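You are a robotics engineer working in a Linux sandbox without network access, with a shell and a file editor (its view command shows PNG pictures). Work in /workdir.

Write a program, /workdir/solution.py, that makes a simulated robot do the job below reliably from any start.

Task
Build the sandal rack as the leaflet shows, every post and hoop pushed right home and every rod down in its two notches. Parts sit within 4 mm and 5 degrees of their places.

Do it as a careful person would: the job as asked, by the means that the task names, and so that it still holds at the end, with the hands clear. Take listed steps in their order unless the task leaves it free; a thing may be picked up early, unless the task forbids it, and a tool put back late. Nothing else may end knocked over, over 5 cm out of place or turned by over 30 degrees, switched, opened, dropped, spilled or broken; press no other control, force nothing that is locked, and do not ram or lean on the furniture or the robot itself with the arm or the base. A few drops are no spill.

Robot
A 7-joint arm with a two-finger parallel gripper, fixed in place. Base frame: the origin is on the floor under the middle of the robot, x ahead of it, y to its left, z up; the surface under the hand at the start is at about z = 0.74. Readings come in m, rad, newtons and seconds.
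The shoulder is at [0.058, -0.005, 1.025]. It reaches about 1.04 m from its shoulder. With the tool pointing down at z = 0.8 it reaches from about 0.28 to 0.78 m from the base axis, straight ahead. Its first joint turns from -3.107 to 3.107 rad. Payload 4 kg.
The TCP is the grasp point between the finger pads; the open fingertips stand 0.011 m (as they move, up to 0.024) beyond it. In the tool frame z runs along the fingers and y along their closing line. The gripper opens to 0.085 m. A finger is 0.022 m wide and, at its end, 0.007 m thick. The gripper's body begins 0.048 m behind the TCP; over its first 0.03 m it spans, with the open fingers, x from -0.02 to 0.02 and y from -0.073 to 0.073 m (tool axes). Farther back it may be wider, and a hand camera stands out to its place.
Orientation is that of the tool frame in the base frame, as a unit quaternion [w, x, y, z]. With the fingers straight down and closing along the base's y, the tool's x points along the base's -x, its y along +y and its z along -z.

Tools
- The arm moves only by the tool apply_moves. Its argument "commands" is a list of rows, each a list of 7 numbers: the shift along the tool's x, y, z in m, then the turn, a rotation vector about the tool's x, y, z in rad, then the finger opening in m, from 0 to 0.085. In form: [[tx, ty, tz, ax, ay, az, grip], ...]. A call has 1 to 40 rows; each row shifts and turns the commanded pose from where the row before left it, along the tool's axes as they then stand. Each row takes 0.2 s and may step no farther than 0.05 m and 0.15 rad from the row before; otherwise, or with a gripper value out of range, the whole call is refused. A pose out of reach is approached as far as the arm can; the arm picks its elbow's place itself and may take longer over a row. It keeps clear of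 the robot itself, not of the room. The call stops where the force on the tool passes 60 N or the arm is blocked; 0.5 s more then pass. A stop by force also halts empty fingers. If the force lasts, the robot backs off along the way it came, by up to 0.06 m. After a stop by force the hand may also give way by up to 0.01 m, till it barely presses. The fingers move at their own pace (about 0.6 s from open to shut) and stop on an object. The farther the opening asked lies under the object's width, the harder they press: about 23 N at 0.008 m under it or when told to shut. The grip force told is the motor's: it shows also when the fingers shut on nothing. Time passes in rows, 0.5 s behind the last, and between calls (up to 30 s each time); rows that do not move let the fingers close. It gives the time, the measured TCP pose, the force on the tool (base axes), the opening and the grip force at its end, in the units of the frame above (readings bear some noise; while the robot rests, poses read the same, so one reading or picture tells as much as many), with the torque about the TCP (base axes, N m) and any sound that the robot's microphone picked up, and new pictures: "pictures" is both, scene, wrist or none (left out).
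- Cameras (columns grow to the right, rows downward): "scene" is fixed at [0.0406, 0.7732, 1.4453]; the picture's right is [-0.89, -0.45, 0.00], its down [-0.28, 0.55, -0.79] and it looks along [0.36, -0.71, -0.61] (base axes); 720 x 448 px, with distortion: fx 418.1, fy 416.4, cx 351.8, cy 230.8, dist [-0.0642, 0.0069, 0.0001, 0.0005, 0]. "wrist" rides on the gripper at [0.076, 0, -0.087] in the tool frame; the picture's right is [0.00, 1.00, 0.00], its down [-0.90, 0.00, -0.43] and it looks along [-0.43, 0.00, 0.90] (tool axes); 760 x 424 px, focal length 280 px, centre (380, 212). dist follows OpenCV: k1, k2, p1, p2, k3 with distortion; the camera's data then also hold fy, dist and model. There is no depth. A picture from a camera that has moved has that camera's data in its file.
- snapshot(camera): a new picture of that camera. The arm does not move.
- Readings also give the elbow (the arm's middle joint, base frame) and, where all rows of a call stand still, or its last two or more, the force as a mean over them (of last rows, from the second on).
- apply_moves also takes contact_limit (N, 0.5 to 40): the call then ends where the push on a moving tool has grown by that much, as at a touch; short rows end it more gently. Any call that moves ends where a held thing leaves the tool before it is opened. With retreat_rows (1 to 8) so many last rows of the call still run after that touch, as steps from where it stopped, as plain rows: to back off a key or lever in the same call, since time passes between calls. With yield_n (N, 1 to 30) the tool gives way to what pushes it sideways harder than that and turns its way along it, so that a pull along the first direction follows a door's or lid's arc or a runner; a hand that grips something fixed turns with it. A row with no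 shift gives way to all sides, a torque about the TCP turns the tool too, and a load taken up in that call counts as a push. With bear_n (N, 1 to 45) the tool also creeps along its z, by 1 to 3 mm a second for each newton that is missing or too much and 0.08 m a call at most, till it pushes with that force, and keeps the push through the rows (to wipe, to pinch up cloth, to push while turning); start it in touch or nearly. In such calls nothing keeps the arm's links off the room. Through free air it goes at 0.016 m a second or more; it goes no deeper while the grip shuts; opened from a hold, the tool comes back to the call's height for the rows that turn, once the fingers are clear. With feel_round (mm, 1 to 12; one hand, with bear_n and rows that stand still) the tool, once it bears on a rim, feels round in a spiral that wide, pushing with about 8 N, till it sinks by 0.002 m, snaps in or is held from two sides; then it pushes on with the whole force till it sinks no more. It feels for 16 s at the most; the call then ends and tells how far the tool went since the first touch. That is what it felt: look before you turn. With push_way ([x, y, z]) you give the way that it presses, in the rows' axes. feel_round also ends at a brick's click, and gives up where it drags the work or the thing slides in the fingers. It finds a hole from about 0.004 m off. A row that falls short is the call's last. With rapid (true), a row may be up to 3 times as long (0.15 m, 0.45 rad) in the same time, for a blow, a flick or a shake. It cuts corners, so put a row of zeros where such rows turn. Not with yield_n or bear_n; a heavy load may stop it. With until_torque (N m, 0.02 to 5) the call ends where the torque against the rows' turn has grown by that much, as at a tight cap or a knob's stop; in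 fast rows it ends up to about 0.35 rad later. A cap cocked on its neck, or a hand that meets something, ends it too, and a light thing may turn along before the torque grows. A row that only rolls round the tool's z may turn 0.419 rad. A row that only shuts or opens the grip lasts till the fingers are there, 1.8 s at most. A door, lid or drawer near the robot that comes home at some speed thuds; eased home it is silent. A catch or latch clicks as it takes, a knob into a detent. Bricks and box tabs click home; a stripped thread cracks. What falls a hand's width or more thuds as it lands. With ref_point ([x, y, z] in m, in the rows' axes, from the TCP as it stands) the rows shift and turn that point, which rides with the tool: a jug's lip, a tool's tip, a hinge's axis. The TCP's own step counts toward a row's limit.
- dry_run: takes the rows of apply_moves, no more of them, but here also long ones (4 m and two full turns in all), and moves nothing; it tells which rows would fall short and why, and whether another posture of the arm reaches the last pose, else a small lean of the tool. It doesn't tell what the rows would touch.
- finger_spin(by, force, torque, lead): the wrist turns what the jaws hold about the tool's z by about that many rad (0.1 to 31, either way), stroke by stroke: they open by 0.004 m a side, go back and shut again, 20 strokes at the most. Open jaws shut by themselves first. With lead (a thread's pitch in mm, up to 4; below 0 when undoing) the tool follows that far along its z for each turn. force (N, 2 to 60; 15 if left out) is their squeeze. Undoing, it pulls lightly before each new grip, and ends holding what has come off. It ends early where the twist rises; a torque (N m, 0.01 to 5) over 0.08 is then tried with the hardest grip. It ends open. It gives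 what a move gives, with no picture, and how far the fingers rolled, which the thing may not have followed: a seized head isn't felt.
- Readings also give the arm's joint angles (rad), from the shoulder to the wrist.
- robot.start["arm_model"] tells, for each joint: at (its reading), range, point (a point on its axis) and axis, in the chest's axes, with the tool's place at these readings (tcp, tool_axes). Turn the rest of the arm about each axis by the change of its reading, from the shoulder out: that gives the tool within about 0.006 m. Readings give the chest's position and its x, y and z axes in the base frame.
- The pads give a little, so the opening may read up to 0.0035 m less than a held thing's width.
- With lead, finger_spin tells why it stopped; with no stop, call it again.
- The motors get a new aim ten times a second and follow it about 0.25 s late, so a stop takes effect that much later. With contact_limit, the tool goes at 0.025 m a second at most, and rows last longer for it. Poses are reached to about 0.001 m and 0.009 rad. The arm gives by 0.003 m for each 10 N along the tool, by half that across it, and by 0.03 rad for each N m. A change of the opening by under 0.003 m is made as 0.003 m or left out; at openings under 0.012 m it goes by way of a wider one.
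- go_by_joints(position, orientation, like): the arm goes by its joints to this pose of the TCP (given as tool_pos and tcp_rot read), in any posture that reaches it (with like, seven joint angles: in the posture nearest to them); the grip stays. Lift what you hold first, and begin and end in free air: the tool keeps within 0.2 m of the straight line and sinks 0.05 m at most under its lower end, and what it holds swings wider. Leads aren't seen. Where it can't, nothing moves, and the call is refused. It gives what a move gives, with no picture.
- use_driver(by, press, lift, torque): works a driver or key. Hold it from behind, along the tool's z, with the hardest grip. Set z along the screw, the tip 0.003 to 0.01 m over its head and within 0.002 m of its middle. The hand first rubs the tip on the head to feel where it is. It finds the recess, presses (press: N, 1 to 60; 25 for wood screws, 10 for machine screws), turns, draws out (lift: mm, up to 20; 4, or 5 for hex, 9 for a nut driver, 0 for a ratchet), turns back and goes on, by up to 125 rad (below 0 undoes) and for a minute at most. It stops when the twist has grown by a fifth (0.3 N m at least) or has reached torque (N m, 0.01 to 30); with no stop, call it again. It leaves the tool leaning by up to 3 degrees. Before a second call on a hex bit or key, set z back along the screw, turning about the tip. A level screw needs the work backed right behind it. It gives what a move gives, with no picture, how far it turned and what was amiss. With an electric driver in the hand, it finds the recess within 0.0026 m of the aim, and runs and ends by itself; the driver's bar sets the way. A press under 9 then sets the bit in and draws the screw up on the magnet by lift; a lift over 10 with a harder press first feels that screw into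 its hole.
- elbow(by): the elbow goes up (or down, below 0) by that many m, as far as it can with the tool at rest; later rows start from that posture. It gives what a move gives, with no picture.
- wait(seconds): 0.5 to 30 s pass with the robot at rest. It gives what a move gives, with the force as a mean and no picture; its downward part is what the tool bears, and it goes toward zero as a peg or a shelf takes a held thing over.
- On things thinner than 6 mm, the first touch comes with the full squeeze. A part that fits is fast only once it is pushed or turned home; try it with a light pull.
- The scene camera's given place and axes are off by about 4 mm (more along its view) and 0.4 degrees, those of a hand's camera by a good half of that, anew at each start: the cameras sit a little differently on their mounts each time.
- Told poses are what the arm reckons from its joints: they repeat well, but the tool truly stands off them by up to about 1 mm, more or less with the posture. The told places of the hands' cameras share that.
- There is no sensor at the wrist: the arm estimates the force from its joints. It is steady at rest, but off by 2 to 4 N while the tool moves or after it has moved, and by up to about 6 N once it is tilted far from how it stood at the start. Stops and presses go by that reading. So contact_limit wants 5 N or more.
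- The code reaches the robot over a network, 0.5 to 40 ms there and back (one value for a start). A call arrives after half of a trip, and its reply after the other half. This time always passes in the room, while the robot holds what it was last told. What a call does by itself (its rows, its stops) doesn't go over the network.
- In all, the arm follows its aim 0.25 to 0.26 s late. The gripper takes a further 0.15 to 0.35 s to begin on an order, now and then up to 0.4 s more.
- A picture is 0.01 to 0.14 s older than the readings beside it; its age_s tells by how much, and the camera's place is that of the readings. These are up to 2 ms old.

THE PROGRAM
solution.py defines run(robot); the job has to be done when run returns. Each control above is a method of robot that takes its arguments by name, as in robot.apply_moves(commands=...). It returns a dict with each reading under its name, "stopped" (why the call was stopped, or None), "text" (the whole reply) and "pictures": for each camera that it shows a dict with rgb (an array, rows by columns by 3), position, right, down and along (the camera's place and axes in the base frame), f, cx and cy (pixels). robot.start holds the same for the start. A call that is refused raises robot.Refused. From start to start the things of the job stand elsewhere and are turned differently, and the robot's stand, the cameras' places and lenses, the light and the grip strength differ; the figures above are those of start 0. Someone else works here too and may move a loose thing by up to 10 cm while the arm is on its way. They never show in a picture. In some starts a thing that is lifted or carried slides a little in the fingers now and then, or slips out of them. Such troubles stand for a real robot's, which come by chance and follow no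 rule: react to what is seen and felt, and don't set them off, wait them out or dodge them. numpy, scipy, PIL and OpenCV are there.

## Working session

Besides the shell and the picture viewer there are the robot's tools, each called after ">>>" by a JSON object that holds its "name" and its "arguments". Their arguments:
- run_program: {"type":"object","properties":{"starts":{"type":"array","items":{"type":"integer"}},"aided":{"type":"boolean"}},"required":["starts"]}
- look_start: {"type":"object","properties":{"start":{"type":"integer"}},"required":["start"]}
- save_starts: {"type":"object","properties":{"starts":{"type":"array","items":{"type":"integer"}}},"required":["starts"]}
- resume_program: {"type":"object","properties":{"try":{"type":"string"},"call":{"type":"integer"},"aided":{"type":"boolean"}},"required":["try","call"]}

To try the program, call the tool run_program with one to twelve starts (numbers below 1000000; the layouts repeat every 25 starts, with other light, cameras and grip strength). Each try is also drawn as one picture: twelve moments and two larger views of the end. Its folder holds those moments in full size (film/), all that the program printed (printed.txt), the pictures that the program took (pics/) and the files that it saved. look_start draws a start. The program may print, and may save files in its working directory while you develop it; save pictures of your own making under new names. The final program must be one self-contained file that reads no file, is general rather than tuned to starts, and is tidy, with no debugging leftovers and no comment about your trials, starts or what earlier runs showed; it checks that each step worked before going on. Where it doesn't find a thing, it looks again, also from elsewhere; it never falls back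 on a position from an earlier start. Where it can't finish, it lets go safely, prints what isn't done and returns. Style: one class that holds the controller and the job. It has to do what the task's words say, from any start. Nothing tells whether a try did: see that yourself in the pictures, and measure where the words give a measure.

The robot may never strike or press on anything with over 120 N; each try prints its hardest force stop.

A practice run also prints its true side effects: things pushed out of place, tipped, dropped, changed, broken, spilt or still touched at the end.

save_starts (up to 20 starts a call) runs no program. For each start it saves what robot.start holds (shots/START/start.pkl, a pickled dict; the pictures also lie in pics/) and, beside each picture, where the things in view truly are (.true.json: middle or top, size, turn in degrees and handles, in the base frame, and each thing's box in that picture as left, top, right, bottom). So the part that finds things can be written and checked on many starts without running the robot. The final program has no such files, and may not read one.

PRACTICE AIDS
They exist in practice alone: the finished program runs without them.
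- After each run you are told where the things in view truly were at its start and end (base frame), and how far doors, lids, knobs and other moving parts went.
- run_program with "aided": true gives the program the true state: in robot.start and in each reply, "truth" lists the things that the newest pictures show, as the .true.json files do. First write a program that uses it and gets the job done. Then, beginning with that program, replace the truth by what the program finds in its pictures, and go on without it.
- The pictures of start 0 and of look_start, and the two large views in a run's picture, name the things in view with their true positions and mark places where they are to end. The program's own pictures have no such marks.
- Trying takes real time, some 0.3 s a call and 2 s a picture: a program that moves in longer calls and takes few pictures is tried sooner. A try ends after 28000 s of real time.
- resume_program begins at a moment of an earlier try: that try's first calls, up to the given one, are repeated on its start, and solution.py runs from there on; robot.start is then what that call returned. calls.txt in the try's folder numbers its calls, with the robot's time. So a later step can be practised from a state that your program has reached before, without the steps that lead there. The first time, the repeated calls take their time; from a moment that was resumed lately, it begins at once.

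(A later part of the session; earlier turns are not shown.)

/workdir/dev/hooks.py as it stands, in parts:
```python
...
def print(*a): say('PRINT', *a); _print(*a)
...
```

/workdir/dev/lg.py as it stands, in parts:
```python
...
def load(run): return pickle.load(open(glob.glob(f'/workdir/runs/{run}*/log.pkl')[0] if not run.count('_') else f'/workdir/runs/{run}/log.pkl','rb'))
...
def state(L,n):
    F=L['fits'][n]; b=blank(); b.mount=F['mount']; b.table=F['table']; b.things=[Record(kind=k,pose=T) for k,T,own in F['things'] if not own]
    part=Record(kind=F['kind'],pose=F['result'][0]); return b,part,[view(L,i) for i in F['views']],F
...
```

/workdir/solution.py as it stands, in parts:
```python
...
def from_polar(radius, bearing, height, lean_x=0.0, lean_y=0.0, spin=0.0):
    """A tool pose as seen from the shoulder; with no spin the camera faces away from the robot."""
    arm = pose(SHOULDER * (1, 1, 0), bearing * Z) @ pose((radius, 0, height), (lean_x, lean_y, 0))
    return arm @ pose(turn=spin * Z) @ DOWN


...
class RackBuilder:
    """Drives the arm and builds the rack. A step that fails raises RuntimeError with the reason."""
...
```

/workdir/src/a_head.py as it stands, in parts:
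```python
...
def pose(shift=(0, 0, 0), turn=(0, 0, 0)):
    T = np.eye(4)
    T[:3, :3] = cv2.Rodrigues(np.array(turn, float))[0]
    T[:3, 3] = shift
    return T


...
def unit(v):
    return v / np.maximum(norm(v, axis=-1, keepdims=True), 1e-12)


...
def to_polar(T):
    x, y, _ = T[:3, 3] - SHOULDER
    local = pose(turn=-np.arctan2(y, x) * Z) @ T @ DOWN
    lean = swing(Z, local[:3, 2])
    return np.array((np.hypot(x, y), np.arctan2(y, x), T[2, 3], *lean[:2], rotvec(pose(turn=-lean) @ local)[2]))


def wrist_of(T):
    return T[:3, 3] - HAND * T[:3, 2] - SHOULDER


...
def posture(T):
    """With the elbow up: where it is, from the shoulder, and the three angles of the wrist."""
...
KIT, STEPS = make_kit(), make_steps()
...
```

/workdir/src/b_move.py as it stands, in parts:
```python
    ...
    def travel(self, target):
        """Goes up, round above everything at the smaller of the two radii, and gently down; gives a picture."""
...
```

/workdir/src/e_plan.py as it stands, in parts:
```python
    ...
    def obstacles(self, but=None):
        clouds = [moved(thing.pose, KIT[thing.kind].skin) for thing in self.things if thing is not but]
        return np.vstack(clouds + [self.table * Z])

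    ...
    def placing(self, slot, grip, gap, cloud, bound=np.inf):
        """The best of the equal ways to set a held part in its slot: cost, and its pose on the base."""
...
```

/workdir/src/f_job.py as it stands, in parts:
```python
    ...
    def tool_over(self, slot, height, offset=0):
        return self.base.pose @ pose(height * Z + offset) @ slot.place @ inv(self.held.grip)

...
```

>>> {"name": "run_program", "arguments": {"starts": [0,1,2,5,8,9,13,16], "aided": true}}

```text
start 0: the program ran to its end; ended at 755 s after 250 calls; force stops 0; side effects: none; picture: runs/014_start0/film.png
truly, at the start (base frame, m): rack base middle [0.52, -0.15, 0.755], turned -83.0 degrees; short post middle [0.333, -0.445, 0.806], turned -90.0 degrees; short post middle [0.333, -0.495, 0.806], turned -90.0 degrees; short post middle [0.333, -0.545, 0.806], turned -90.0 degrees; short post middle [0.333, -0.595, 0.806], turned -90.0 degrees; side rail middle [0.33, -0.255, 0.762], turned 4.0 degrees; side rail middle [0.647, -0.448, 0.762], turned 104.0 degrees; shelf rod middle [0.318, 0.29, 0.758], turned -90.0 degrees; shelf rod middle [0.363, 0.29, 0.758], turned -90.0 degrees; shelf rod middle [0.408, 0.29, 0.758], turned -90.0 degrees; short post middle [0.387, -0.445, 0.806], turned -90.0 degrees; short post middle [0.387, -0.495, 0.806], turned -90.0 degrees; short post middle [0.387, -0.545, 0.806], turned -90.0 degrees; short post middle [0.387, -0.595, 0.806], turned -90.0 degrees; side rail middle [0.542, -0.538, 0.762], turned -101.0 degrees; side rail middle [0.553, -0.669, 0.762], turned 127.0 degrees
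truly, at the end (base frame, m): rack base middle [0.52, -0.15, 0.755], turned -83.0 degrees; short post middle [0.624, -0.299, 0.805], turned -83.0 degrees; short post middle [0.416, -0.002, 0.805], turned -16.0 degrees; short post middle [0.455, -0.32, 0.929], turned -61.0 degrees; short post middle [0.585, 0.019, 0.929], turned -60.0 degrees; side rail middle [0.54, -0.309, 0.867], turned 97.0 degrees; side rail middle [0.54, -0.309, 0.991], turned 97.0 degrees; shelf rod middle [0.519, -0.15, 0.884], turned 97.0 degrees; shelf rod middle [0.57, -0.144, 0.884], turned 97.0 degrees; shelf rod middle [0.47, -0.157, 0.884], turned 97.0 degrees; short post middle [0.455, -0.319, 0.805], turned -60.0 degrees; short post middle [0.585, 0.019, 0.805], turned -31.0 degrees; short post middle [0.624, -0.299, 0.929], turned -61.0 degrees; short post middle [0.416, -0.002, 0.929], turned -16.0 degrees; side rail middle [0.5, 0.009, 0.867], turned -83.0 degrees; side rail middle [0.472, -0.557, 0.762], turned 167.0 degrees
); s.finish()
         ~~~~~~~^^
  File "solution.py", line 1071, in build
    self.fill(slot)
    ~~~~~~~~~^^^^^^
  File "solution.py", line 1120, in g
    r = f(s, *a, **k)
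  File "solution.py", line 1041, in fill
    self.line_up(slot)
    ~~~~~~~~~~~~^^^^^^
  File "solution.py", line 964, in line_up
    _, place = self.placing(slot, self.held.grip, self.grasp.opening, self.obstacles())
                                  ^^^^^^^^^^^^^^
AttributeError: 'NoneType' object has no attribute 'grip'

filled 14 calls 250 views 122 real 737 cpu 79 po0.3/0.5 po0.1/0.3 po0.1/0.4 po0.1/-0.3 ra0.2/0.0 ra0.4/-0.2 ro2.0/0.8 ro1.3/0.6 ro2.2/-0.2 po0.4/0.1 po0.7/0.1 po0.1/-0.0 po0.5/1.2 ra0.3/-0.1

start 1: the program ran to its end; ended at 793 s after 277 calls; force stops 0; side effects: none; picture: runs/014_start1/film.png
truly, at the start (base frame, m): rack base middle [0.483, -0.064, 0.755], turned -97.0 degrees; short post middle [0.283, -0.395, 0.806], turned -90.0 degrees; short post middle [0.283, -0.445, 0.806], turned -90.0 degrees; short post middle [0.283, -0.495, 0.806], turned -90.0 degrees; short post middle [0.283, -0.545, 0.806], turned -90.0 degrees; side rail middle [0.671, -0.318, 0.762], turned 96.0 degrees; side rail middle [0.486, -0.433, 0.762], turned -127.0 degrees; shelf rod middle [0.217, 0.368, 0.749], turned -89.0 degrees; shelf rod middle [0.314, 0.34, 0.758], turned -90.0 degrees; shelf rod middle [0.359, 0.34, 0.758], turned -90.0 degrees; short post middle [0.337, -0.395, 0.806], turned -90.0 degrees; short post middle [0.337, -0.445, 0.806], turned -90.0 degrees; short post middle [0.337, -0.495, 0.806], turned -90.0 degrees; short post middle [0.337, -0.545, 0.806], turned -90.0 degrees; side rail middle [0.385, -0.316, 0.762], turned -86.0 degrees; side rail middle [0.696, -0.495, 0.762], turned -51.0 degrees
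truly, at the end (base frame, m): rack base middle [0.482, -0.064, 0.755], turned -97.0 degrees; short post middle [0.378, -0.212, 0.805], turned -52.0 degrees; short post middle [0.418, 0.105, 0.805], turned -7.0 degrees; short post middle [0.378, -0.213, 0.929], turned -52.0 degrees; short post middle [0.418, 0.105, 0.929], turned -7.0 degrees; side rail middle [0.463, -0.223, 0.991], turned 83.0 degrees; side rail middle [0.463, -0.223, 0.867], turned -97.0 degrees; shelf rod middle [0.217, 0.368, 0.749], turned -89.0 degrees; shelf rod middle [0.533, -0.071, 0.884], turned 83.0 degrees; shelf rod middle [0.359, 0.34, 0.758], turned -90.0 degrees; short post middle [0.547, -0.233, 0.805], turned -74.0 degrees; short post middle [0.586, 0.084, 0.805], turned -30.0 degrees; short post middle [0.547, -0.233, 0.929], turned -74.0 degrees; short post middle [0.586, 0.084, 0.929], turned -52.0 degrees; side rail middle [0.502, 0.095, 0.867], turned -97.0 degrees; side rail middle [0.648, -0.343, 0.762], turned -97.0 degrees
); s.finish()
         ~~~~~~~^^
  File "solution.py", line 1071, in build
    self.fill(slot)
    ~~~~~~~~~^^^^^^
  File "solution.py", line 1120, in g
    r = f(s, *a, **k)
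  File "solution.py", line 1041, in fill
    self.line_up(slot)
    ~~~~~~~~~~~~^^^^^^
  File "solution.py", line 964, in line_up
    _, place = self.placing(slot, self.held.grip, self.grasp.opening, self.obstacles())
                                  ^^^^^^^^^^^^^^
AttributeError: 'NoneType' object has no attribute 'grip'

filled 14 calls 277 views 128 real 785 cpu 80 po0.3/1.6 po0.2/1.5 po0.3/0.9 po0.3/1.5 ra0.5/0.1 ra0.4/0.6 ro3.2/0.5 ro2.8/0.9 ro3.0/1.3 po0.1/0.9[3] po0.6/0.6 po0.2/0.6 po0.1/1.0[1] ra0.6/0.1

start 2: the program ran to its end; ended at 994 s after 344 calls; force stops 0; side effects: none; picture: runs/014_start2/film.png
truly, at the start (base frame, m): rack base middle [0.489, -0.085, 0.755], turned -72.0 degrees; short post middle [0.383, -0.395, 0.806], turned -90.0 degrees; short post middle [0.383, -0.445, 0.806], turned -90.0 degrees; short post middle [0.383, -0.495, 0.806], turned -90.0 degrees; short post middle [0.383, -0.545, 0.806], turned -90.0 degrees; side rail middle [0.659, -0.416, 0.762], turned -94.0 degrees; side rail middle [0.704, -0.177, 0.762], turned -180.0 degrees; shelf rod middle [0.32, 0.359, 0.749], turned -92.0 degrees; shelf rod middle [0.413, 0.34, 0.758], turned -90.0 degrees; shelf rod middle [0.458, 0.34, 0.758], turned -90.0 degrees; short post middle [0.437, -0.395, 0.806], turned -90.0 degrees; short post middle [0.437, -0.445, 0.806], turned -90.0 degrees; short post middle [0.437, -0.495, 0.806], turned -90.0 degrees; short post middle [0.437, -0.545, 0.806], turned -90.0 degrees; side rail middle [0.597, -0.495, 0.762], turned -82.0 degrees; side rail middle [0.572, -0.603, 0.762], turned 100.0 degrees
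truly, at the end (base frame, m): rack base middle [0.488, -0.084, 0.755], turned -72.0 degrees; short post middle [0.357, 0.042, 0.929], turned -27.0 degrees; short post middle [0.457, -0.262, 0.929], turned -27.0 degrees; short post middle [0.519, 0.095, 0.805], turned -50.0 degrees; side rail middle [0.438, 0.068, 0.867], turned -72.0 degrees; side rail middle [0.537, -0.235, 0.867], turned -72.0 degrees; shelf rod middle [0.319, 0.36, 0.749], turned -92.0 degrees; shelf rod middle [0.488, -0.085, 1.008], turned 108.0 degrees; shelf rod middle [0.535, -0.068, 1.008], turned 108.0 degrees; short post middle [0.519, 0.095, 0.929], turned -50.0 degrees; short post middle [0.457, -0.262, 0.805], turned -27.0 degrees; short post middle [0.357, 0.042, 0.805], turned -27.0 degrees; side rail middle [0.537, -0.235, 0.991], turned -72.0 degrees; side rail middle [0.438, 0.068, 0.991], turned 108.0 degrees; shelf rod middle [0.441, -0.1, 0.884], turned 108.0 degrees; shelf rod middle [0.487, -0.084, 0.884], turned 108.0 degrees
Setback: the arm fell short (None).
Setback: the arm fell short (None).
Setback: it found no way there; nothing moved.
Setback: it found no way there; nothing moved.
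Setback: it found no way there; nothing moved.
Setback: it found no way there; nothing moved.
Setback: it found no way there; nothing moved.
Not done: a rod of step 7.
Not done: a hoop of step 8.
Not done: a hoop of step 8.
filled 17 calls 339 views 155 real 912 cpu 90 po0.6/0.1 po0.2/-0.8 po0.1/-0.4 po0.3/-0.2 ra0.2/-0.1 ra0.0/-0.2 ro1.7/0.7 ro1.7/0.6 ro0.4/3.5 po0.9/0.2 po1.0/-0.7 po0.3/-0.0 po0.5/0.5 ra0.6/-0.3 ra0.7/-0.3 ro2.1/0.4 ro2.8/0.3

start 5: the program ran to its end; ended at 862 s after 275 calls; force stops 0; side effects: none; picture: runs/014_start5/film.png
truly, at the start (base frame, m): rack base middle [0.42, -0.029, 0.755], turned 13.0 degrees; short post middle [0.283, -0.395, 0.806], turned -90.0 degrees; short post middle [0.283, -0.445, 0.806], turned -90.0 degrees; short post middle [0.283, -0.495, 0.806], turned -90.0 degrees; short post middle [0.283, -0.545, 0.806], turned -90.0 degrees; side rail middle [0.318, -0.628, 0.762], turned 86.0 degrees; side rail middle [0.427, -0.33, 0.762], turned 96.0 degrees; shelf rod middle [0.268, 0.34, 0.758], turned -90.0 degrees; shelf rod middle [0.313, 0.343, 0.758], turned -90.0 degrees; shelf rod middle [0.358, 0.34, 0.758], turned -90.0 degrees; short post middle [0.337, -0.395, 0.806], turned -90.0 degrees; short post middle [0.337, -0.445, 0.806], turned -90.0 degrees; short post middle [0.337, -0.495, 0.806], turned -90.0 degrees; short post middle [0.337, -0.545, 0.806], turned -90.0 degrees; side rail middle [0.494, -0.471, 0.762], turned 132.0 degrees; side rail middle [0.585, -0.623, 0.762], turned -68.0 degrees
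truly, at the end (base frame, m): rack base middle [0.42, -0.028, 0.755], turned 13.0 degrees; short post middle [0.245, 0.018, 0.929], turned -9.0 degrees; short post middle [0.557, 0.091, 0.929], turned -9.0 degrees; short post middle [0.595, -0.074, 0.805], turned -54.0 degrees; side rail middle [0.291, -0.698, 0.762], turned 87.0 degrees; side rail middle [0.265, -0.065, 0.867], turned 13.0 degrees; shelf rod middle [0.408, 0.02, 0.884], turned -167.0 degrees; shelf rod middle [0.313, 0.343, 0.758], turned -90.0 degrees; shelf rod middle [0.358, 0.34, 0.758], turned -90.0 degrees; short post middle [0.284, -0.148, 0.929], turned -77.0 degrees; short post middle [0.595, -0.074, 0.929], turned -77.0 degrees; short post middle [0.557, 0.091, 0.805], turned -9.0 degrees; side rail middle [0.576, 0.008, 0.867], turned 13.0 degrees; side rail middle [0.481, -0.502, 0.762], turned -113.0 degrees; shelf rod middle [0.421, -0.029, 0.884], turned -167.0 degrees; shelf rod middle [0.431, -0.077, 0.884], turned -167.0 degrees
Setback: a rail is not where it was.
Setback: something is in the hand's way.
Setback: something is in the hand's way.
); s.finish()
         ~~~~~~~^^
  File "solution.py", line 1071, in build
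    self.fill(slot)
    ~~~~~~~~~^^^^^^
  File "solution.py", line 1120, in g
    r = f(s, *a, **k)
  File "solution.py", line 1041, in fill
    self.line_up(slot)
    ~~~~~~~~~~~~^^^^^^
  File "solution.py", line 964, in line_up
    _, place = self.placing(slot, self.held.grip, self.grasp.opening, self.obstacles())
                                  ^^^^^^^^^^^^^^
AttributeError: 'NoneType' object has no attribute 'grip'

filled 13 calls 275 views 143 real 784 cpu 84 po0.3/-0.3 po0.1/-0.0 po0.2/0.3 po0.3/0.1 ra0.1/-0.1 ra0.2/-0.0 ro2.0/1.8 ro1.4/-0.0 ro0.8/-1.0 po0.5/0.5 po0.6/0.2 po0.8/0.3 po0.4/0.2

start 8: the program ran to its end; ended at 819 s after 290 calls; force stops 0; side effects: none; picture: runs/014_start8/film.png
truly, at the start (base frame, m): rack base middle [0.468, -0.114, 0.755], turned -87.0 degrees; short post middle [0.283, -0.395, 0.806], turned -90.0 degrees; short post middle [0.283, -0.445, 0.806], turned -90.0 degrees; short post middle [0.283, -0.495, 0.806], turned -90.0 degrees; short post middle [0.283, -0.545, 0.806], turned -90.0 degrees; side rail middle [0.54, -0.343, 0.762], turned -88.0 degrees; side rail middle [0.546, -0.655, 0.762], turned -65.0 degrees; shelf rod middle [0.268, 0.34, 0.758], turned -90.0 degrees; shelf rod middle [0.313, 0.34, 0.758], turned -90.0 degrees; shelf rod middle [0.358, 0.34, 0.758], turned -90.0 degrees; short post middle [0.337, -0.395, 0.806], turned -90.0 degrees; short post middle [0.337, -0.445, 0.806], turned -90.0 degrees; short post middle [0.337, -0.495, 0.806], turned -90.0 degrees; short post middle [0.337, -0.545, 0.806], turned -90.0 degrees; side rail middle [0.547, -0.465, 0.762], turned 99.0 degrees; side rail middle [0.536, -0.547, 0.762], turned -105.0 degrees
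truly, at the end (base frame, m): rack base middle [0.467, -0.114, 0.755], turned -88.0 degrees; short post middle [0.388, -0.278, 0.929], turned -43.0 degrees; short post middle [0.388, -0.278, 0.805], turned -42.0 degrees; side rail middle [0.473, -0.274, 0.991], turned -88.0 degrees; side rail middle [0.541, -0.526, 0.753], turned -104.0 degrees; shelf rod middle [0.517, -0.112, 0.884], turned 92.0 degrees; shelf rod middle [0.466, -0.115, 0.884], turned 92.0 degrees; shelf rod middle [0.416, -0.117, 0.884], turned 92.0 degrees; side rail middle [0.473, -0.274, 0.867], turned 92.0 degrees; shelf rod middle [0.403, 0.34, 0.758], turned -90.0 degrees; shelf rod middle [0.446, 0.34, 0.758], turned -90.0 degrees; shelf rod middle [0.531, 0.32, 0.749], turned -94.0 degrees; end hoop middle [0.585, 0.35, 0.786], turned 0.0 degrees; end hoop middle [0.635, 0.35, 0.786], turned 0.0 degrees; leaflet middle [0.764, -0.121, 0.873], turned -92.0 degrees
); s.finish()
         ~~~~~~~^^
  File "solution.py", line 1071, in build
    self.fill(slot)
    ~~~~~~~~~^^^^^^
  File "solution.py", line 1120, in g
    r = f(s, *a, **k)
  File "solution.py", line 1041, in fill
    self.line_up(slot)
    ~~~~~~~~~~~~^^^^^^
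  File "solution.py", line 964, in line_up
    _, place = self.placing(slot, self.held.grip, self.grasp.opening, self.obstacles())
                                  ^^^^^^^^^^^^^^
AttributeError: 'NoneType' object has no attribute 'grip'

filled 14 calls 290 views 139 real 827 cpu 91 po0.3/0.3 po1.2/2.0 po0.8/1.3 po0.4/-0.4 ra1.0/-0.2[5] ra0.4/-0.3 ro2.1/1.9 ro2.3/0.9 ro2.8/4.7 po0.6/0.2 po0.4/-0.4 po0.5/0.9 po0.5/0.2 ra0.6/0.3

start 9: the program ran to its end; ended at 760 s after 264 calls; force stops 0; side effects: none; picture: runs/014_start9/film.png
truly, at the start (base frame, m): rack base middle [0.484, -0.128, 0.755], turned -90.0 degrees; short post middle [0.283, -0.445, 0.806], turned -90.0 degrees; short post middle [0.283, -0.495, 0.806], turned -90.0 degrees; short post middle [0.283, -0.545, 0.806], turned -90.0 degrees; short post middle [0.283, -0.595, 0.806], turned -90.0 degrees; side rail middle [0.581, -0.379, 0.762], turned -81.0 degrees; side rail middle [0.585, -0.445, 0.762], turned -89.0 degrees; shelf rod middle [0.268, 0.29, 0.758], turned -90.0 degrees; shelf rod middle [0.225, 0.257, 0.749], turned -91.0 degrees; shelf rod middle [0.358, 0.29, 0.758], turned -90.0 degrees; short post middle [0.337, -0.445, 0.806], turned -90.0 degrees; short post middle [0.337, -0.495, 0.806], turned -90.0 degrees; short post middle [0.337, -0.545, 0.806], turned -90.0 degrees; short post middle [0.337, -0.595, 0.806], turned -90.0 degrees; side rail middle [0.565, -0.551, 0.762], turned -75.0 degrees; side rail middle [0.465, -0.673, 0.762], turned 115.0 degrees
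truly, at the end (base frame, m): rack base middle [0.483, -0.128, 0.755], turned -91.0 degrees; short post middle [0.567, -0.289, 0.929], turned -80.0 degrees; short post middle [0.4, 0.034, 0.929], turned -23.0 degrees; short post middle [0.396, -0.287, 0.805], turned -46.0 degrees; short post middle [0.57, 0.032, 0.805], turned -68.0 degrees; side rail middle [0.481, -0.288, 0.867], turned -91.0 degrees; side rail middle [0.485, 0.032, 0.867], turned -91.0 degrees; shelf rod middle [0.483, -0.128, 0.884], turned 89.0 degrees; shelf rod middle [0.225, 0.257, 0.749], turned -91.0 degrees; shelf rod middle [0.433, -0.126, 0.884], turned 89.0 degrees; short post middle [0.397, -0.287, 0.929], turned -46.0 degrees; short post middle [0.57, 0.031, 0.929], turned -54.0 degrees; short post middle [0.566, -0.289, 0.805], turned -75.0 degrees; short post middle [0.4, 0.033, 0.805], turned -23.0 degrees; side rail middle [0.481, -0.288, 0.991], turned -91.0 degrees; side rail middle [0.483, -0.538, 0.762], turned 156.0 degrees
); s.finish()
         ~~~~~~~^^
  File "solution.py", line 1071, in build
    self.fill(slot)
    ~~~~~~~~~^^^^^^
  File "solution.py", line 1120, in g
    r = f(s, *a, **k)
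  File "solution.py", line 1041, in fill
    self.line_up(slot)
    ~~~~~~~~~~~~^^^^^^
  File "solution.py", line 964, in line_up
    _, place = self.placing(slot, self.held.grip, self.grasp.opening, self.obstacles())
                                  ^^^^^^^^^^^^^^
AttributeError: 'NoneType' object has no attribute 'grip'

filled 14 calls 264 views 123 real 735 cpu 77 po0.3/-0.5 po0.7/0.7 po0.6/0.3 po0.1/-0.1 ra0.3/-0.2 ra0.4/-0.2 ro1.5/-0.2 ro2.0/-0.0 ro0.3/-1.2 po1.0/-0.5 po0.9/0.1 po0.4/-0.3 po0.5/0.1 ra0.4/-0.2

start 13: the program ran to its end; ended at 786 s after 269 calls; force stops 0; side effects: none; picture: runs/014_start13/film.png
truly, at the start (base frame, m): rack base middle [0.502, -0.068, 0.755], turned -87.0 degrees; short post middle [0.333, -0.395, 0.806], turned -90.0 degrees; short post middle [0.333, -0.445, 0.806], turned -90.0 degrees; short post middle [0.333, -0.495, 0.806], turned -90.0 degrees; short post middle [0.333, -0.545, 0.806], turned -90.0 degrees; side rail middle [0.62, -0.322, 0.762], turned -87.0 degrees; side rail middle [0.643, -0.422, 0.762], turned -103.0 degrees; shelf rod middle [0.278, 0.319, 0.749], turned -86.0 degrees; shelf rod middle [0.363, 0.34, 0.758], turned -90.0 degrees; shelf rod middle [0.408, 0.34, 0.758], turned -90.0 degrees; short post middle [0.387, -0.395, 0.806], turned -90.0 degrees; short post middle [0.387, -0.445, 0.806], turned -90.0 degrees; short post middle [0.387, -0.495, 0.806], turned -90.0 degrees; short post middle [0.387, -0.545, 0.806], turned -90.0 degrees; side rail middle [0.722, -0.616, 0.762], turned 108.0 degrees; side rail middle [0.53, -0.513, 0.762], turned -76.0 degrees
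truly, at the end (base frame, m): rack base middle [0.503, -0.068, 0.755], turned -87.0 degrees; short post middle [0.427, -0.232, 0.929], turned -65.0 degrees; short post middle [0.41, 0.087, 0.805], turned 25.0 degrees; short post middle [0.41, 0.088, 0.929], turned 3.0 degrees; short post middle [0.596, -0.223, 0.805], turned -65.0 degrees; side rail middle [0.512, -0.227, 0.867], turned -87.0 degrees; side rail middle [0.495, 0.092, 0.867], turned -87.0 degrees; shelf rod middle [0.278, 0.319, 0.749], turned -86.0 degrees; shelf rod middle [0.503, -0.067, 0.884], turned 93.0 degrees; shelf rod middle [0.408, 0.34, 0.758], turned -90.0 degrees; short post middle [0.579, 0.096, 0.805], turned -42.0 degrees; short post middle [0.58, 0.097, 0.929], turned -65.0 degrees; short post middle [0.427, -0.232, 0.805], turned -65.0 degrees; side rail middle [0.532, -0.439, 0.762], turned -178.0 degrees; side rail middle [0.512, -0.228, 0.991], turned -87.0 degrees; shelf rod middle [0.453, 0.34, 0.758], turned -90.0 degrees
); s.finish()
         ~~~~~~~^^
  File "solution.py", line 1071, in build
    self.fill(slot)
    ~~~~~~~~~^^^^^^
  File "solution.py", line 1120, in g
    r = f(s, *a, **k)
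  File "solution.py", line 1041, in fill
    self.line_up(slot)
    ~~~~~~~~~~~~^^^^^^
  File "solution.py", line 964, in line_up
    _, place = self.placing(slot, self.held.grip, self.grasp.opening, self.obstacles())
                                  ^^^^^^^^^^^^^^
AttributeError: 'NoneType' object has no attribute 'grip'

filled 14 calls 269 views 124 real 765 cpu 81 po0.4/-0.1[1] po0.8/1.2 po0.7/1.1 po0.4/-0.0 ra0.1/-0.1 ra0.2/-0.3 ro3.0/1.7 ro1.8/0.2 ro0.4/2.5 po0.1/-0.5 po1.0/0.4[1] po0.5/0.6 po0.2/-0.3 ra0.5/-0.3

start 16: the program ran to its end; ended at 960 s after 304 calls; force stops 0; side effects: none; picture: runs/014_start16/film.png
truly, at the start (base frame, m): rack base middle [0.459, -0.028, 0.755], turned 7.0 degrees; short post middle [0.333, -0.345, 0.806], turned -90.0 degrees; short post middle [0.333, -0.395, 0.806], turned -90.0 degrees; side rail middle [0.481, -0.278, 0.762], turned 93.0 degrees; side rail middle [0.617, -0.369, 0.762], turned -103.0 degrees; shelf rod middle [0.292, 0.423, 0.754], turned -87.0 degrees; shelf rod middle [0.364, 0.39, 0.758], turned -90.0 degrees; shelf rod middle [0.409, 0.39, 0.758], turned -90.0 degrees; short post middle [0.387, -0.345, 0.806], turned -90.0 degrees; short post middle [0.387, -0.395, 0.806], turned -90.0 degrees; short post middle [0.387, -0.445, 0.806], turned -90.0 degrees; side rail middle [0.63, -0.597, 0.762], turned 84.0 degrees; side rail middle [0.528, -0.495, 0.762], turned -72.0 degrees; shelf rod middle [0.454, 0.39, 0.758], turned -90.0 degrees; shelf rod middle [0.496, 0.39, 0.758], turned -90.0 degrees; shelf rod middle [0.544, 0.39, 0.758], turned -90.0 degrees
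truly, at the end (base frame, m): rack base middle [0.459, -0.028, 0.755], turned 7.0 degrees; short post middle [0.29, 0.037, 0.805], turned -61.0 degrees; short post middle [0.311, -0.132, 0.805], turned -83.0 degrees; short post middle [0.608, 0.076, 0.805], turned -38.0 degrees; short post middle [0.628, -0.093, 0.929], turned -38.0 degrees; side rail middle [0.301, -0.047, 0.867], turned 7.0 degrees; side rail middle [0.618, -0.009, 0.867], turned -173.0 degrees; shelf rod middle [0.465, -0.078, 0.884], turned -173.0 degrees; shelf rod middle [0.453, 0.022, 0.884], turned -173.0 degrees; shelf rod middle [0.409, 0.39, 0.758], turned -90.0 degrees; short post middle [0.628, -0.093, 0.805], turned -38.0 degrees; short post middle [0.595, 0.043, 0.759], turned -53.0 degrees; short post middle [0.311, -0.132, 0.929], turned -38.0 degrees; short post middle [0.291, 0.037, 0.929], turned -73.0 degrees; side rail middle [0.63, -0.597, 0.762], turned 84.0 degrees; side rail middle [0.528, -0.495, 0.762], turned -72.0 degrees
Setback: a post slipped out of the fingers.
Setback: a post is not where it was.
Setback: no post lies where it can be taken.
Setback: no post lies where it can be taken.
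Setback: no post lies where it can be taken.
Setback: no post lies where it can be taken.
Setback: no post lies where it can be taken.
Setback: no post lies where it can be taken.
Not done: a post of step 5.
Not done: a rail of step 6.
Not done: a rail of step 6.
Not done: a rod of step 7.
Not done: a rod of step 7.
Not done: a rod of step 7.
Not done: a hoop of step 8.
Not done: a hoop of step 8.
filled 12 calls 304 views 167 real 923 cpu 186 po0.1/0.2 po0.2/-0.1 po0.2/0.4 po0.5/0.8 ra0.1/-0.4 ra0.3/-0.3 ro1.1/-0.4 ro2.7/0.5 ro2.0/1.3 po0.4/0.5 po1.0/0.5 po0.5/-0.5
```

```bash
cd /workdir && echo == 2; grep -n -A14 "SLOT 17" runs/014_start2/trace.txt | cut -c1-220 | head -30; tail -22 runs/014_start2/calls.txt | cut -c1-200; echo == 5; grep -n -B4 "PRINT Setback" runs/014_start5/trace.txt | cut -c1-200;  echo == 8; grep -n -A12 "TOW" runs/014_start8/trace.txt | cut -c1-200; echo == 16;  grep -n -B10 "slipped" runs/014_start16/trace.txt | cut -c1-250; grep "find post\|plan" runs/014_start16/trace.txt | tail -4 | cut -c1-200
```

```text
== 2
440:SLOT 17 rod call 317 view 149 t 921.8
441-    plan [317.9 359.2 747.3] g 4.2  cost 4.4 tilt 12 [-0.1  0.9 -0.4]
442-    probe 319 10 left [-0.4  0.1  0.1] z 836.9 F [0.4, -0.3, 1.3]  gap 0.0325
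443-    fit 179 rod [149] [0.9, -0.4, 0.3, -3.0, 0.1, -2.8] 0.93 138
444-    fit 180 rod [8, 149, 149] [0.9, -0.6, 0.9, 1.2, -0.0, -2.2] 0.84 430
445-    probe 320 8 left [-0.4  1.4  0.6] z 768.4 F [2.6, -0.1, 0.0]  gap 0.0325
446-    fit 181 rod [150] [0.4, -0.0, 0.2, 6.1, -0.2, 0.8] 0.82 165
447-    probe 322 30 left [-0.1  0.1  0.4] z 809.1 F [0.8, 0.0, -1.8]  gap 0.0116
448-    fit 182 rod [151] [0.0, 0.0, -0.0, -10.5, -0.0, -0.0] 0.76 124
449-PRINT Setback: the arm fell short (None).
450-PRINT Setback: the arm fell short (None).
451-PRINT Setback: it found no way there; nothing moved.
452-PRINT Setback: it found no way there; nothing moved.
453-PRINT Setback: it found no way there; nothing moved.
454-PRINT Setback: it found no way there; nothing moved.
318 926.5 s apply_moves
319 937.1 s apply_moves
320 940.8 s apply_moves
321 942.4 s apply_moves
322 944.9 s apply_moves
323 953.1 s apply_moves
324 953.9 s apply_moves
325 954.6 s apply_moves
326 955.5 s apply_moves
327 956.3 s apply_moves
328 957.4 s apply_moves
329 958.1 s apply_moves
330 964.0 s apply_moves
331 965.8 s elbow
332 977.2 s apply_moves
333 980.7 s apply_moves
334 981.6 s apply_moves
335 984.8 s apply_moves
336 985.9 s apply_moves
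337 987.2 s apply_moves
338 988.7 s apply_moves
339 993.5 s apply_moves
== 5
338-SLOT 13 rail call 228 view 111 t 672.7
339-    plan [ 316.5 -628.8  761.9] g 0  cost 0.4 tilt 0 [ 0.   1.2 -1.1]
340-    probe 230 10 left [0.6 0.9 0.1] z 850.7 F [2.1, -0.8, -0.3]  gap 0.0464
341-    fit 139 rail [111] [0.6, 0.2, -0.3, -0.0, -0.1, -0.9] 0.02 -427
342:PRINT Setback: a rail is not where it was.
--
358-    fit 154 post [117, 118, 119] [0.3, 0.1, 0.0, 3.4, -0.4, -0.0] 0.9 206
359-SLOT 13 rail call 238 view 120 t 712.1
360-    plan [ 289.3 -698.4  762.4] g 0.4  cost 2.0 tilt 24 [0.4 1.2 1.6]
361-    probe 242 10 left [-1.5 12.4 53.4] z 907.0 F [-1.8, 0.5, -1.1] stop gap 0.0464
362:PRINT Setback: something is in the hand's way.
--
377-    fit 169 post [127, 128, 129] [0.4, 0.1, -0.1, 3.1, -1.1, 0.0] 0.87 222
378-SLOT 13 rail call 252 view 130 t 770.8
379-    plan [ 289.2 -698.5  762.5] g 0.4  cost 5.0 tilt 24 [0.4 1.2 1.6]
380-    probe 256 10 left [-0.1 11.6 52.3] z 905.9 F [3.1, 1.7, -2.2] stop gap 0.0464
381:PRINT Setback: something is in the hand's way.
== 8
399:    plan [ 546.8 -656.1  762.7] g 6 TOW cost 7.0 tilt 30 [-0.2  0.5 -1.2]
400-    probe 283 10 left [ 1.4 -0.5  0.3] z 844.2 F [-0.7, -0.4, 1.0]  gap 0.0539
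401-    fit 154 rail [136] [-0.3, 0.3, -0.7, -0.3, -0.2, 0.2] 0.85 238
402-    fit 155 rail [8, 136, 136] [-0.2, 0.4, -0.4, -2.9, -2.4, 1.0] 0.87 1223
403-    probe 284 8 left [-0.7 -1.2  1.2] z 784.2 F [0.2, -0.2, 0.9]  gap 0.0539
404-    fit 156 rail [137] [-0.3, 0.1, 0.3, 0.1, -0.1, -1.2] 0.73 203
405-    probe 287 10 left [ 1.7 -0.9  2.4] z 791.3 F [-0.5, -2.2, 7.0]  gap 0.026
406-    probe 288 6 left [0.1 0.2 3.9] z 791.2 F [-1.6, -1.1, 12.2]  gap 0.026
407-    fit 157 rail [138] [5.5, 7.6, -0.5, -0.0, 0.5, 21.1] 0.29 -144
408-Traceback (most recent call last):
409-  File "solution.py", line 1183, in run
410-    try: s.build(); s.finish()
411-         ~~~~~~~^^
== 16
93-    plan [ 386.8 -394.   806.2] g 0  cost 0.0 tilt 1 [0.  0.9 0.7]
94-    probe 68 10 left [-0.5  0.1  0.2] z 922.5 F [0.5, -0.5, 1.5]  gap 0.0365
95-    fit 39 post [35] [-0.2, 0.0, -0.4, 1.5, -1.0, -0.0] 0.9 116
96-    fit 40 post [8, 35, 35] [-0.2, 0.2, -0.3, 4.4, -0.7, -0.0] 0.89 385
97-    probe 69 8 left [ 0.8 -0.  -0.1] z 852.0 F [-0.3, -0.6, 1.0]  gap 0.0365
98-    fit 41 post [36] [0.0, 0.1, -0.2, -4.5, 1.4, 0.0] 0.91 162
99-    probe 71 30 left [ 0.1 -0.3  0.7] z 892.2 F [-0.5, -0.6, -2.0]  gap 0.016
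100-    fit 42 post [37] [0.0, 0.2, -0.0, -3.9, -0.0, 0.0] 0.73 93
101-    SOUND 72 ['heard: thud']
102-    STOP 72 stopped in row 20: the held thing left the tool; the commanded pose is now the measured one [-0.1  0.5 -0.2  1.3  0.1  1.4 -0.2] [0.5735, 0.0166, 1.0148] [-2.1, 0.6, 0.0] 0.0
103:PRINT Setback: a post slipped out of the fingers.
  find post 1 [] views 134
  find post 1 [] views 142
  find post 1 [] views 150
  find post 1 [] views 158
```

```bash
cd /workdir && grep -n "find post\|PRINT Set\|SLOT" runs/014_start16/trace.txt | cut -c1-160 | sed -n 5,28p; grep -n -B4 "post is not where" runs/014_start16/trace.txt | cut -c1-200; python3 - <<'E'
import pickle
L=pickle.load(open('/workdir/runs/014_start16/log.pkl','rb'))
last=None
for i,v in enumerate(L['views']):
    for t in v['truth'] or []:
        if t['name']=='short post' and t['centre'][2]<0.79 and t['centre']!=last: print(i,t); last=t['centre']
E
```

```text
92:SLOT 3 post call 66 view 35 t 211.6
103:PRINT Setback: a post slipped out of the fingers.
125:  find post 1 [[710, -100, 751, 0.56, 52.0]] views 38
126:SLOT 3 post call 80 view 46 t 255.4
152:SLOT 4 rail call 97 view 54 t 314.3
176:SLOT 5 rail call 112 view 64 t 360.9
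201:SLOT 6 rod call 132 view 74 t 412.5
226:SLOT 7 rod call 152 view 81 t 459.5
250:SLOT 8 rod call 172 view 88 t 509.8
275:SLOT 9 post call 191 view 95 t 557.6
299:SLOT 10 post call 207 view 102 t 596.6
324:SLOT 11 post call 223 view 109 t 645.4
349:SLOT 12 post call 240 view 116 t 696.9
353:PRINT Setback: a post is not where it was.
369:  find post 1 [] views 118
370:SLOT 12 post call 251 view 126 t 738.3
371:PRINT Setback: no post lies where it can be taken.
386:  find post 1 [] views 126
387:SLOT 12 post call 261 view 134 t 781.0
388:PRINT Setback: no post lies where it can be taken.
403:  find post 1 [] views 134
404:SLOT 12 post call 271 view 142 t 818.5
405:PRINT Setback: no post lies where it can be taken.
420:  find post 1 [] views 142
349-SLOT 12 post call 240 view 116 t 696.9
350-    plan [709.8 -99.8 751.4] g 6  cost 8.3 tilt 43 [-0.7  1.4 -1. ]
351-    probe 242 10 left [-1.6 -1.2 -1. ] z 840.8 F [-1.3, -0.4, -0.2]  gap 0.0365
352-    fit 154 post [116] [-0.7, 0.2, -0.3, -0.7, 0.0, -0.1] 0.31 -68
353:PRINT Setback: a post is not where it was.
38 {'name': 'short post', 'centre': [0.595, 0.043, 0.759], 'size': [0.016, 0.016, 0.12], 'yaw': -53.0, 'tilt': 84, 'foot_top_z': [0.742, 0.776]}
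```

```bash
cd /workdir/dev && python3 lg.py 014_start16 v40 v41 v42 v43 s=1 c=2
```

```text
(no output)
```

View /workdir/pics/a.png

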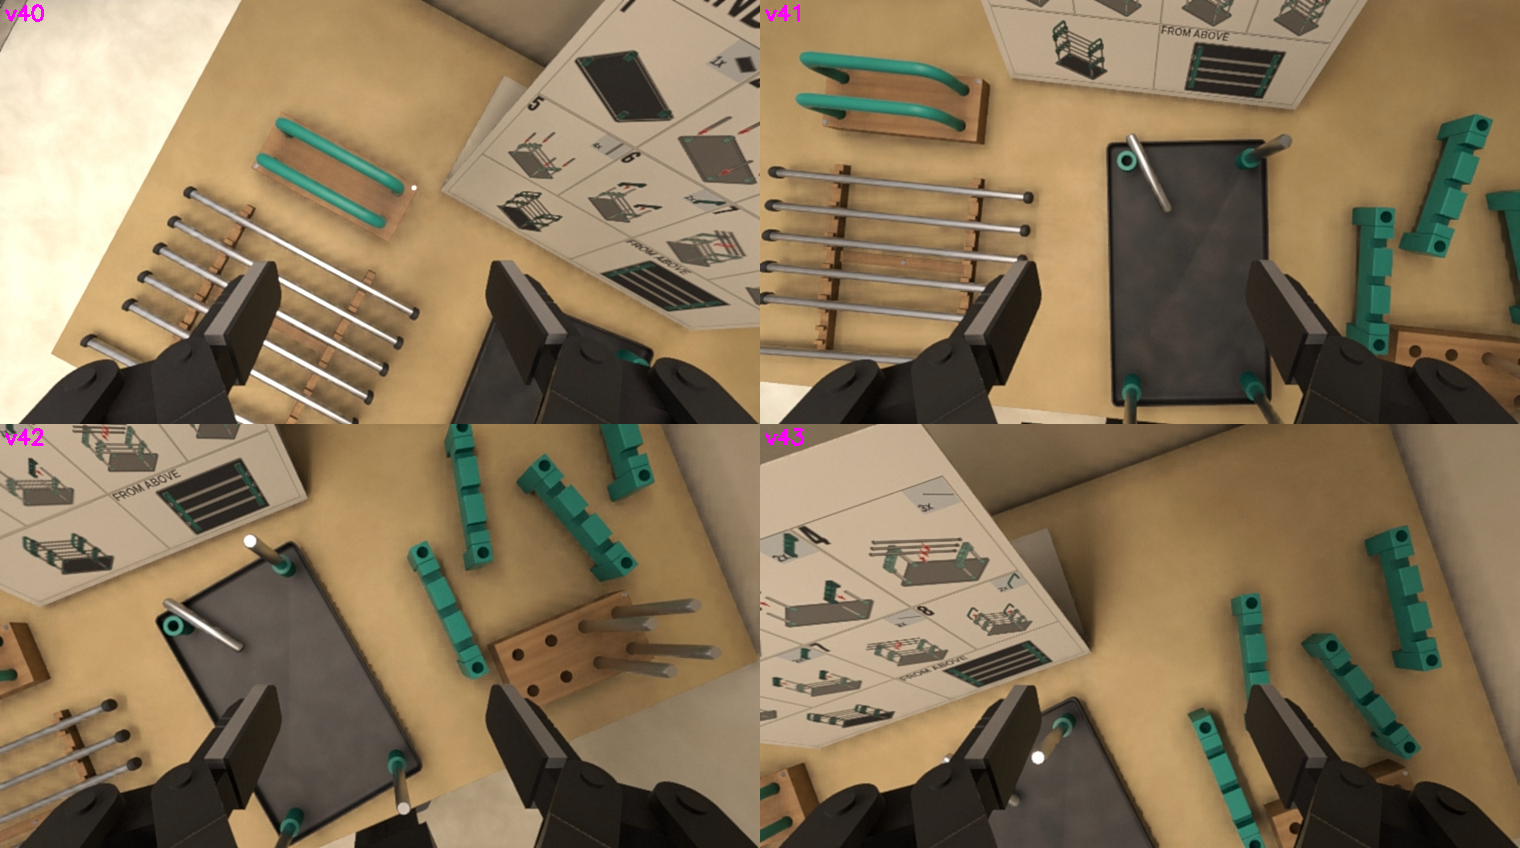

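```bash
cd /workdir/dev
cat > /tmp/t.py <<'E'
from lg import *
L=load('014_start2')
for i in range(149,len(L['views'])): v=L['views'][i]; print(i,v['call'],to_polar(v['tool']),v['tool'][:3,3],np.array(posture(v['tool'])[1]),norm(wrist_of(v['tool'])))
b,p,V,F=state(L,182); b.base=[t for t in b.things if t.kind=='base'][0]; g=F['result'][0]; b.held=Record(kind='rod',grip=g); b.tool=V[0].tool; b.gap=.0116
slot=Record(kind='rod',depth=.011,place=STEPS[5][2][2]); c,pl=b.placing(slot,g,.032,b.obstacles()); slot.place=pl
above=b.tool_over(slot,.056); T=pose(.1*unit(above[:3,0]*(1,1,0)))@above
print(c,to_polar(above),to_polar(T),norm(wrist_of(T)),np.array(posture(T)[1]))
def mv(poses,look=False):
    print(len(poses))
    for P in poses[::4]: print(to_polar(P),np.array(posture(P)[1]),norm(wrist_of(P)).round(2))
    raise SystemExit
b.move=mv; b.travel(T)
E
PYTHONPATH=. python3 /tmp/t.py; grep -c . ../runs/014_start2/calls.txt; head -3 ../runs/014_start2/calls.txt; sed -n 238,244p ../runs/014_start5/calls.txt
```

```text
339
1 7.6 s go_by_joints
2 10.6 s apply_moves
3 13.6 s apply_moves
238 712.1 s apply_moves
239 729.3 s apply_moves
240 731.8 s apply_moves
241 739.0 s apply_moves
242 740.1 s apply_moves
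243 743.4 s apply_moves
244 750.1 s go_by_jointsTraceback (most recent call last):
  File "/tmp/t.py", line 1, in <module>
    from lg import *
  File "/workdir/dev/lg.py", line 2, in <module>
    from off import *
  File "/workdir/dev/off.py", line 3, in <module>
    from mont import mont
  File "/workdir/dev/mont.py", line 1, in <module>
    import sys, cv2, numpy as np
ModuleNotFoundError: No module named 'cv2'
```

View /workdir/runs/014_start2/film.png

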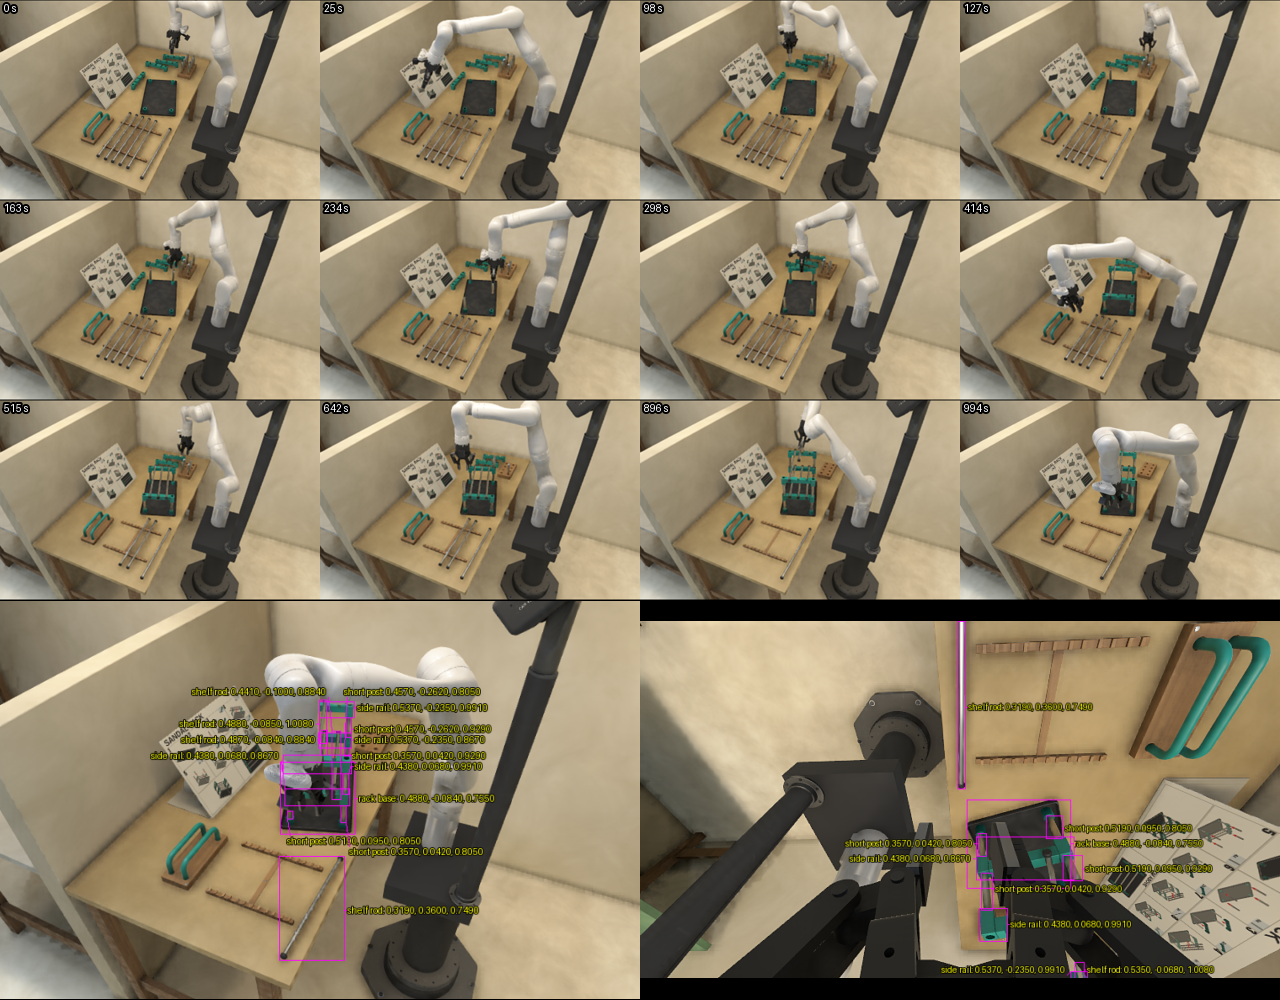

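```bash
cd /workdir/dev && cp /tmp/t.py tt.py && python3 tt.py; python3 - <<'E'
import pickle
s=pickle.load(open('/workdir/shots/0/start.pkl','rb'))
print(s['arm_model'])
E
```

```text
149 319 [ 0.46  0.98  0.84 -0.1   0.18  0.56] [0.32 0.38 0.84] [-0.1   1.06 -0.44] 0.5316291369845935
150 320 [ 0.46  0.98  0.77 -0.11  0.17  0.55] [0.32 0.38 0.77] [-0.12  0.9  -0.41] 0.5204187411369114
151 322 [ 0.46  0.98  0.81 -0.11  0.17  0.55] [0.32 0.38 0.81] [-0.11  0.99 -0.42] 0.5254252106841034
152 324 [ 0.46 -0.37  1.11  0.12  0.13 -0.69] [ 0.49 -0.17  1.11] [0.11 1.75 0.62] 0.635749762255706
153 332 [ 0.46  0.98  0.84 -0.1   0.18  0.57] [0.32 0.38 0.84] [-0.1   1.07 -0.45] 0.5338681519786811
154 338 [ 0.47  0.98  0.83 -0.1   0.18  0.56] [0.32 0.39 0.83] [-0.1   1.04 -0.44] 0.5308289253104034
0.225221725301903 [ 0.41 -0.31  1.08  0.17  0.11 -0.95] [ 0.47 -0.48  1.08  0.15  0.14 -0.77] 0.6326965961763262 [0.14 1.71 0.69]
39
[ 0.46  0.98  0.84 -0.11  0.17  0.55] [-0.11  1.06 -0.43] 0.53
[ 0.46  0.98  0.97 -0.11  0.17  0.55] [-0.1   1.39 -0.47] 0.57
[ 0.46  0.98  1.09 -0.11  0.17  0.55] [-0.1   1.76 -0.5 ] 0.64
[ 0.46  0.78  1.1  -0.07  0.17  0.38] [-0.06  1.77 -0.34] 0.64
[ 0.46  0.58  1.1  -0.04  0.16  0.2 ] [-0.03  1.77 -0.18] 0.64
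[ 0.46  0.39  1.1  -0.    0.16  0.02] [-0.    1.76 -0.02] 0.64
[ 0.46  0.19  1.1   0.03  0.16 -0.16] [0.03 1.75 0.14] 0.64
[ 0.46 -0.    1.1   0.07  0.15 -0.34] [0.06 1.75 0.3 ] 0.64
[ 0.46 -0.2   1.1   0.1   0.15 -0.52] [0.09 1.75 0.46] 0.64
[ 0.46 -0.4   1.1   0.14  0.14 -0.69] [0.13 1.74 0.62] 0.63
{'at': [-0.38729, 0.61732, -0.95435, 1.37183, 0.49916, 1.4029, 2.58326], 'range': [[-3.05433, 3.05433], [-2.19911, 2.19911], [-3.05433, 3.05433], [0.03491, 2.53073], [-3.05433, 3.05433], [-2.04204, 2.04204], [-3.05433, 3.05433]], 'point': [[0.06, 0.0, -0.1284], [0.058, -0.005, 0.0], [0.1683, -0.0569, 0.1716], [0.2785, -0.0978, 0.3461], [0.4502, 0.0161, 0.3144], [0.5387, 0.0717, 0.2967], [0.5386, 0.0719, 0.1292]], 'axis': [[0.0, 0.0, 1.0], [0.3777, 0.9259, 0.0], [-0.5359, 0.2186, -0.8155], [-0.3978, 0.7866, 0.4723], [-0.8359, -0.5229, 0.1668], [-0.5302, 0.8479, 0.0004], [0.0, -0.0005, 1.0]], 'slides': [False, False, False, False, False, False, False], 'tcp': [0.5386, 0.072, -0.0128], 'tool_axes': [[-1.0, -0.0006, 0.0], [-0.0006, 1.0, 0.0005], [0.0, 0.0005, -1.0]]}
```

```bash
cd /workdir && cat src/[a-f]*.py > solution.py && cat >> solution.py <<'E'
def run(robot):
    s=RackBuilder(robot); print(robot.start['text'][:900]); s.jaws=0
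    J=lambda r: print(r['joint angles'], r['elbow'], r['tool_pos'], r['stopped'])
    b=float(to_polar(s.tool)[1])
    for name,T,like in (('same',s.tool,[b,0.4,0,1.2,0,1.5,0]),('unf',from_polar(0.45,b,1.15),[b,0.4,0,1.2,0,1.5,0]),('far',from_polar(0.55,b,1.12),[b,0.4,0,1.2,0,1.5,0]),('lean',from_polar(0.65,b,1.15,0,-.44),[b,0.4,0,1.2,0,1.5,0])):
        try:
            r=robot.go_by_joints(position=T[:3,3].tolist(),orientation=np.roll(Rotation.from_matrix(T[:3,:3]).as_quat(),1).tolist(),like=like); print(name); J(r)
        except robot.Refused as e: print(name,'refused',e)
E
```

```text
(no output)
```

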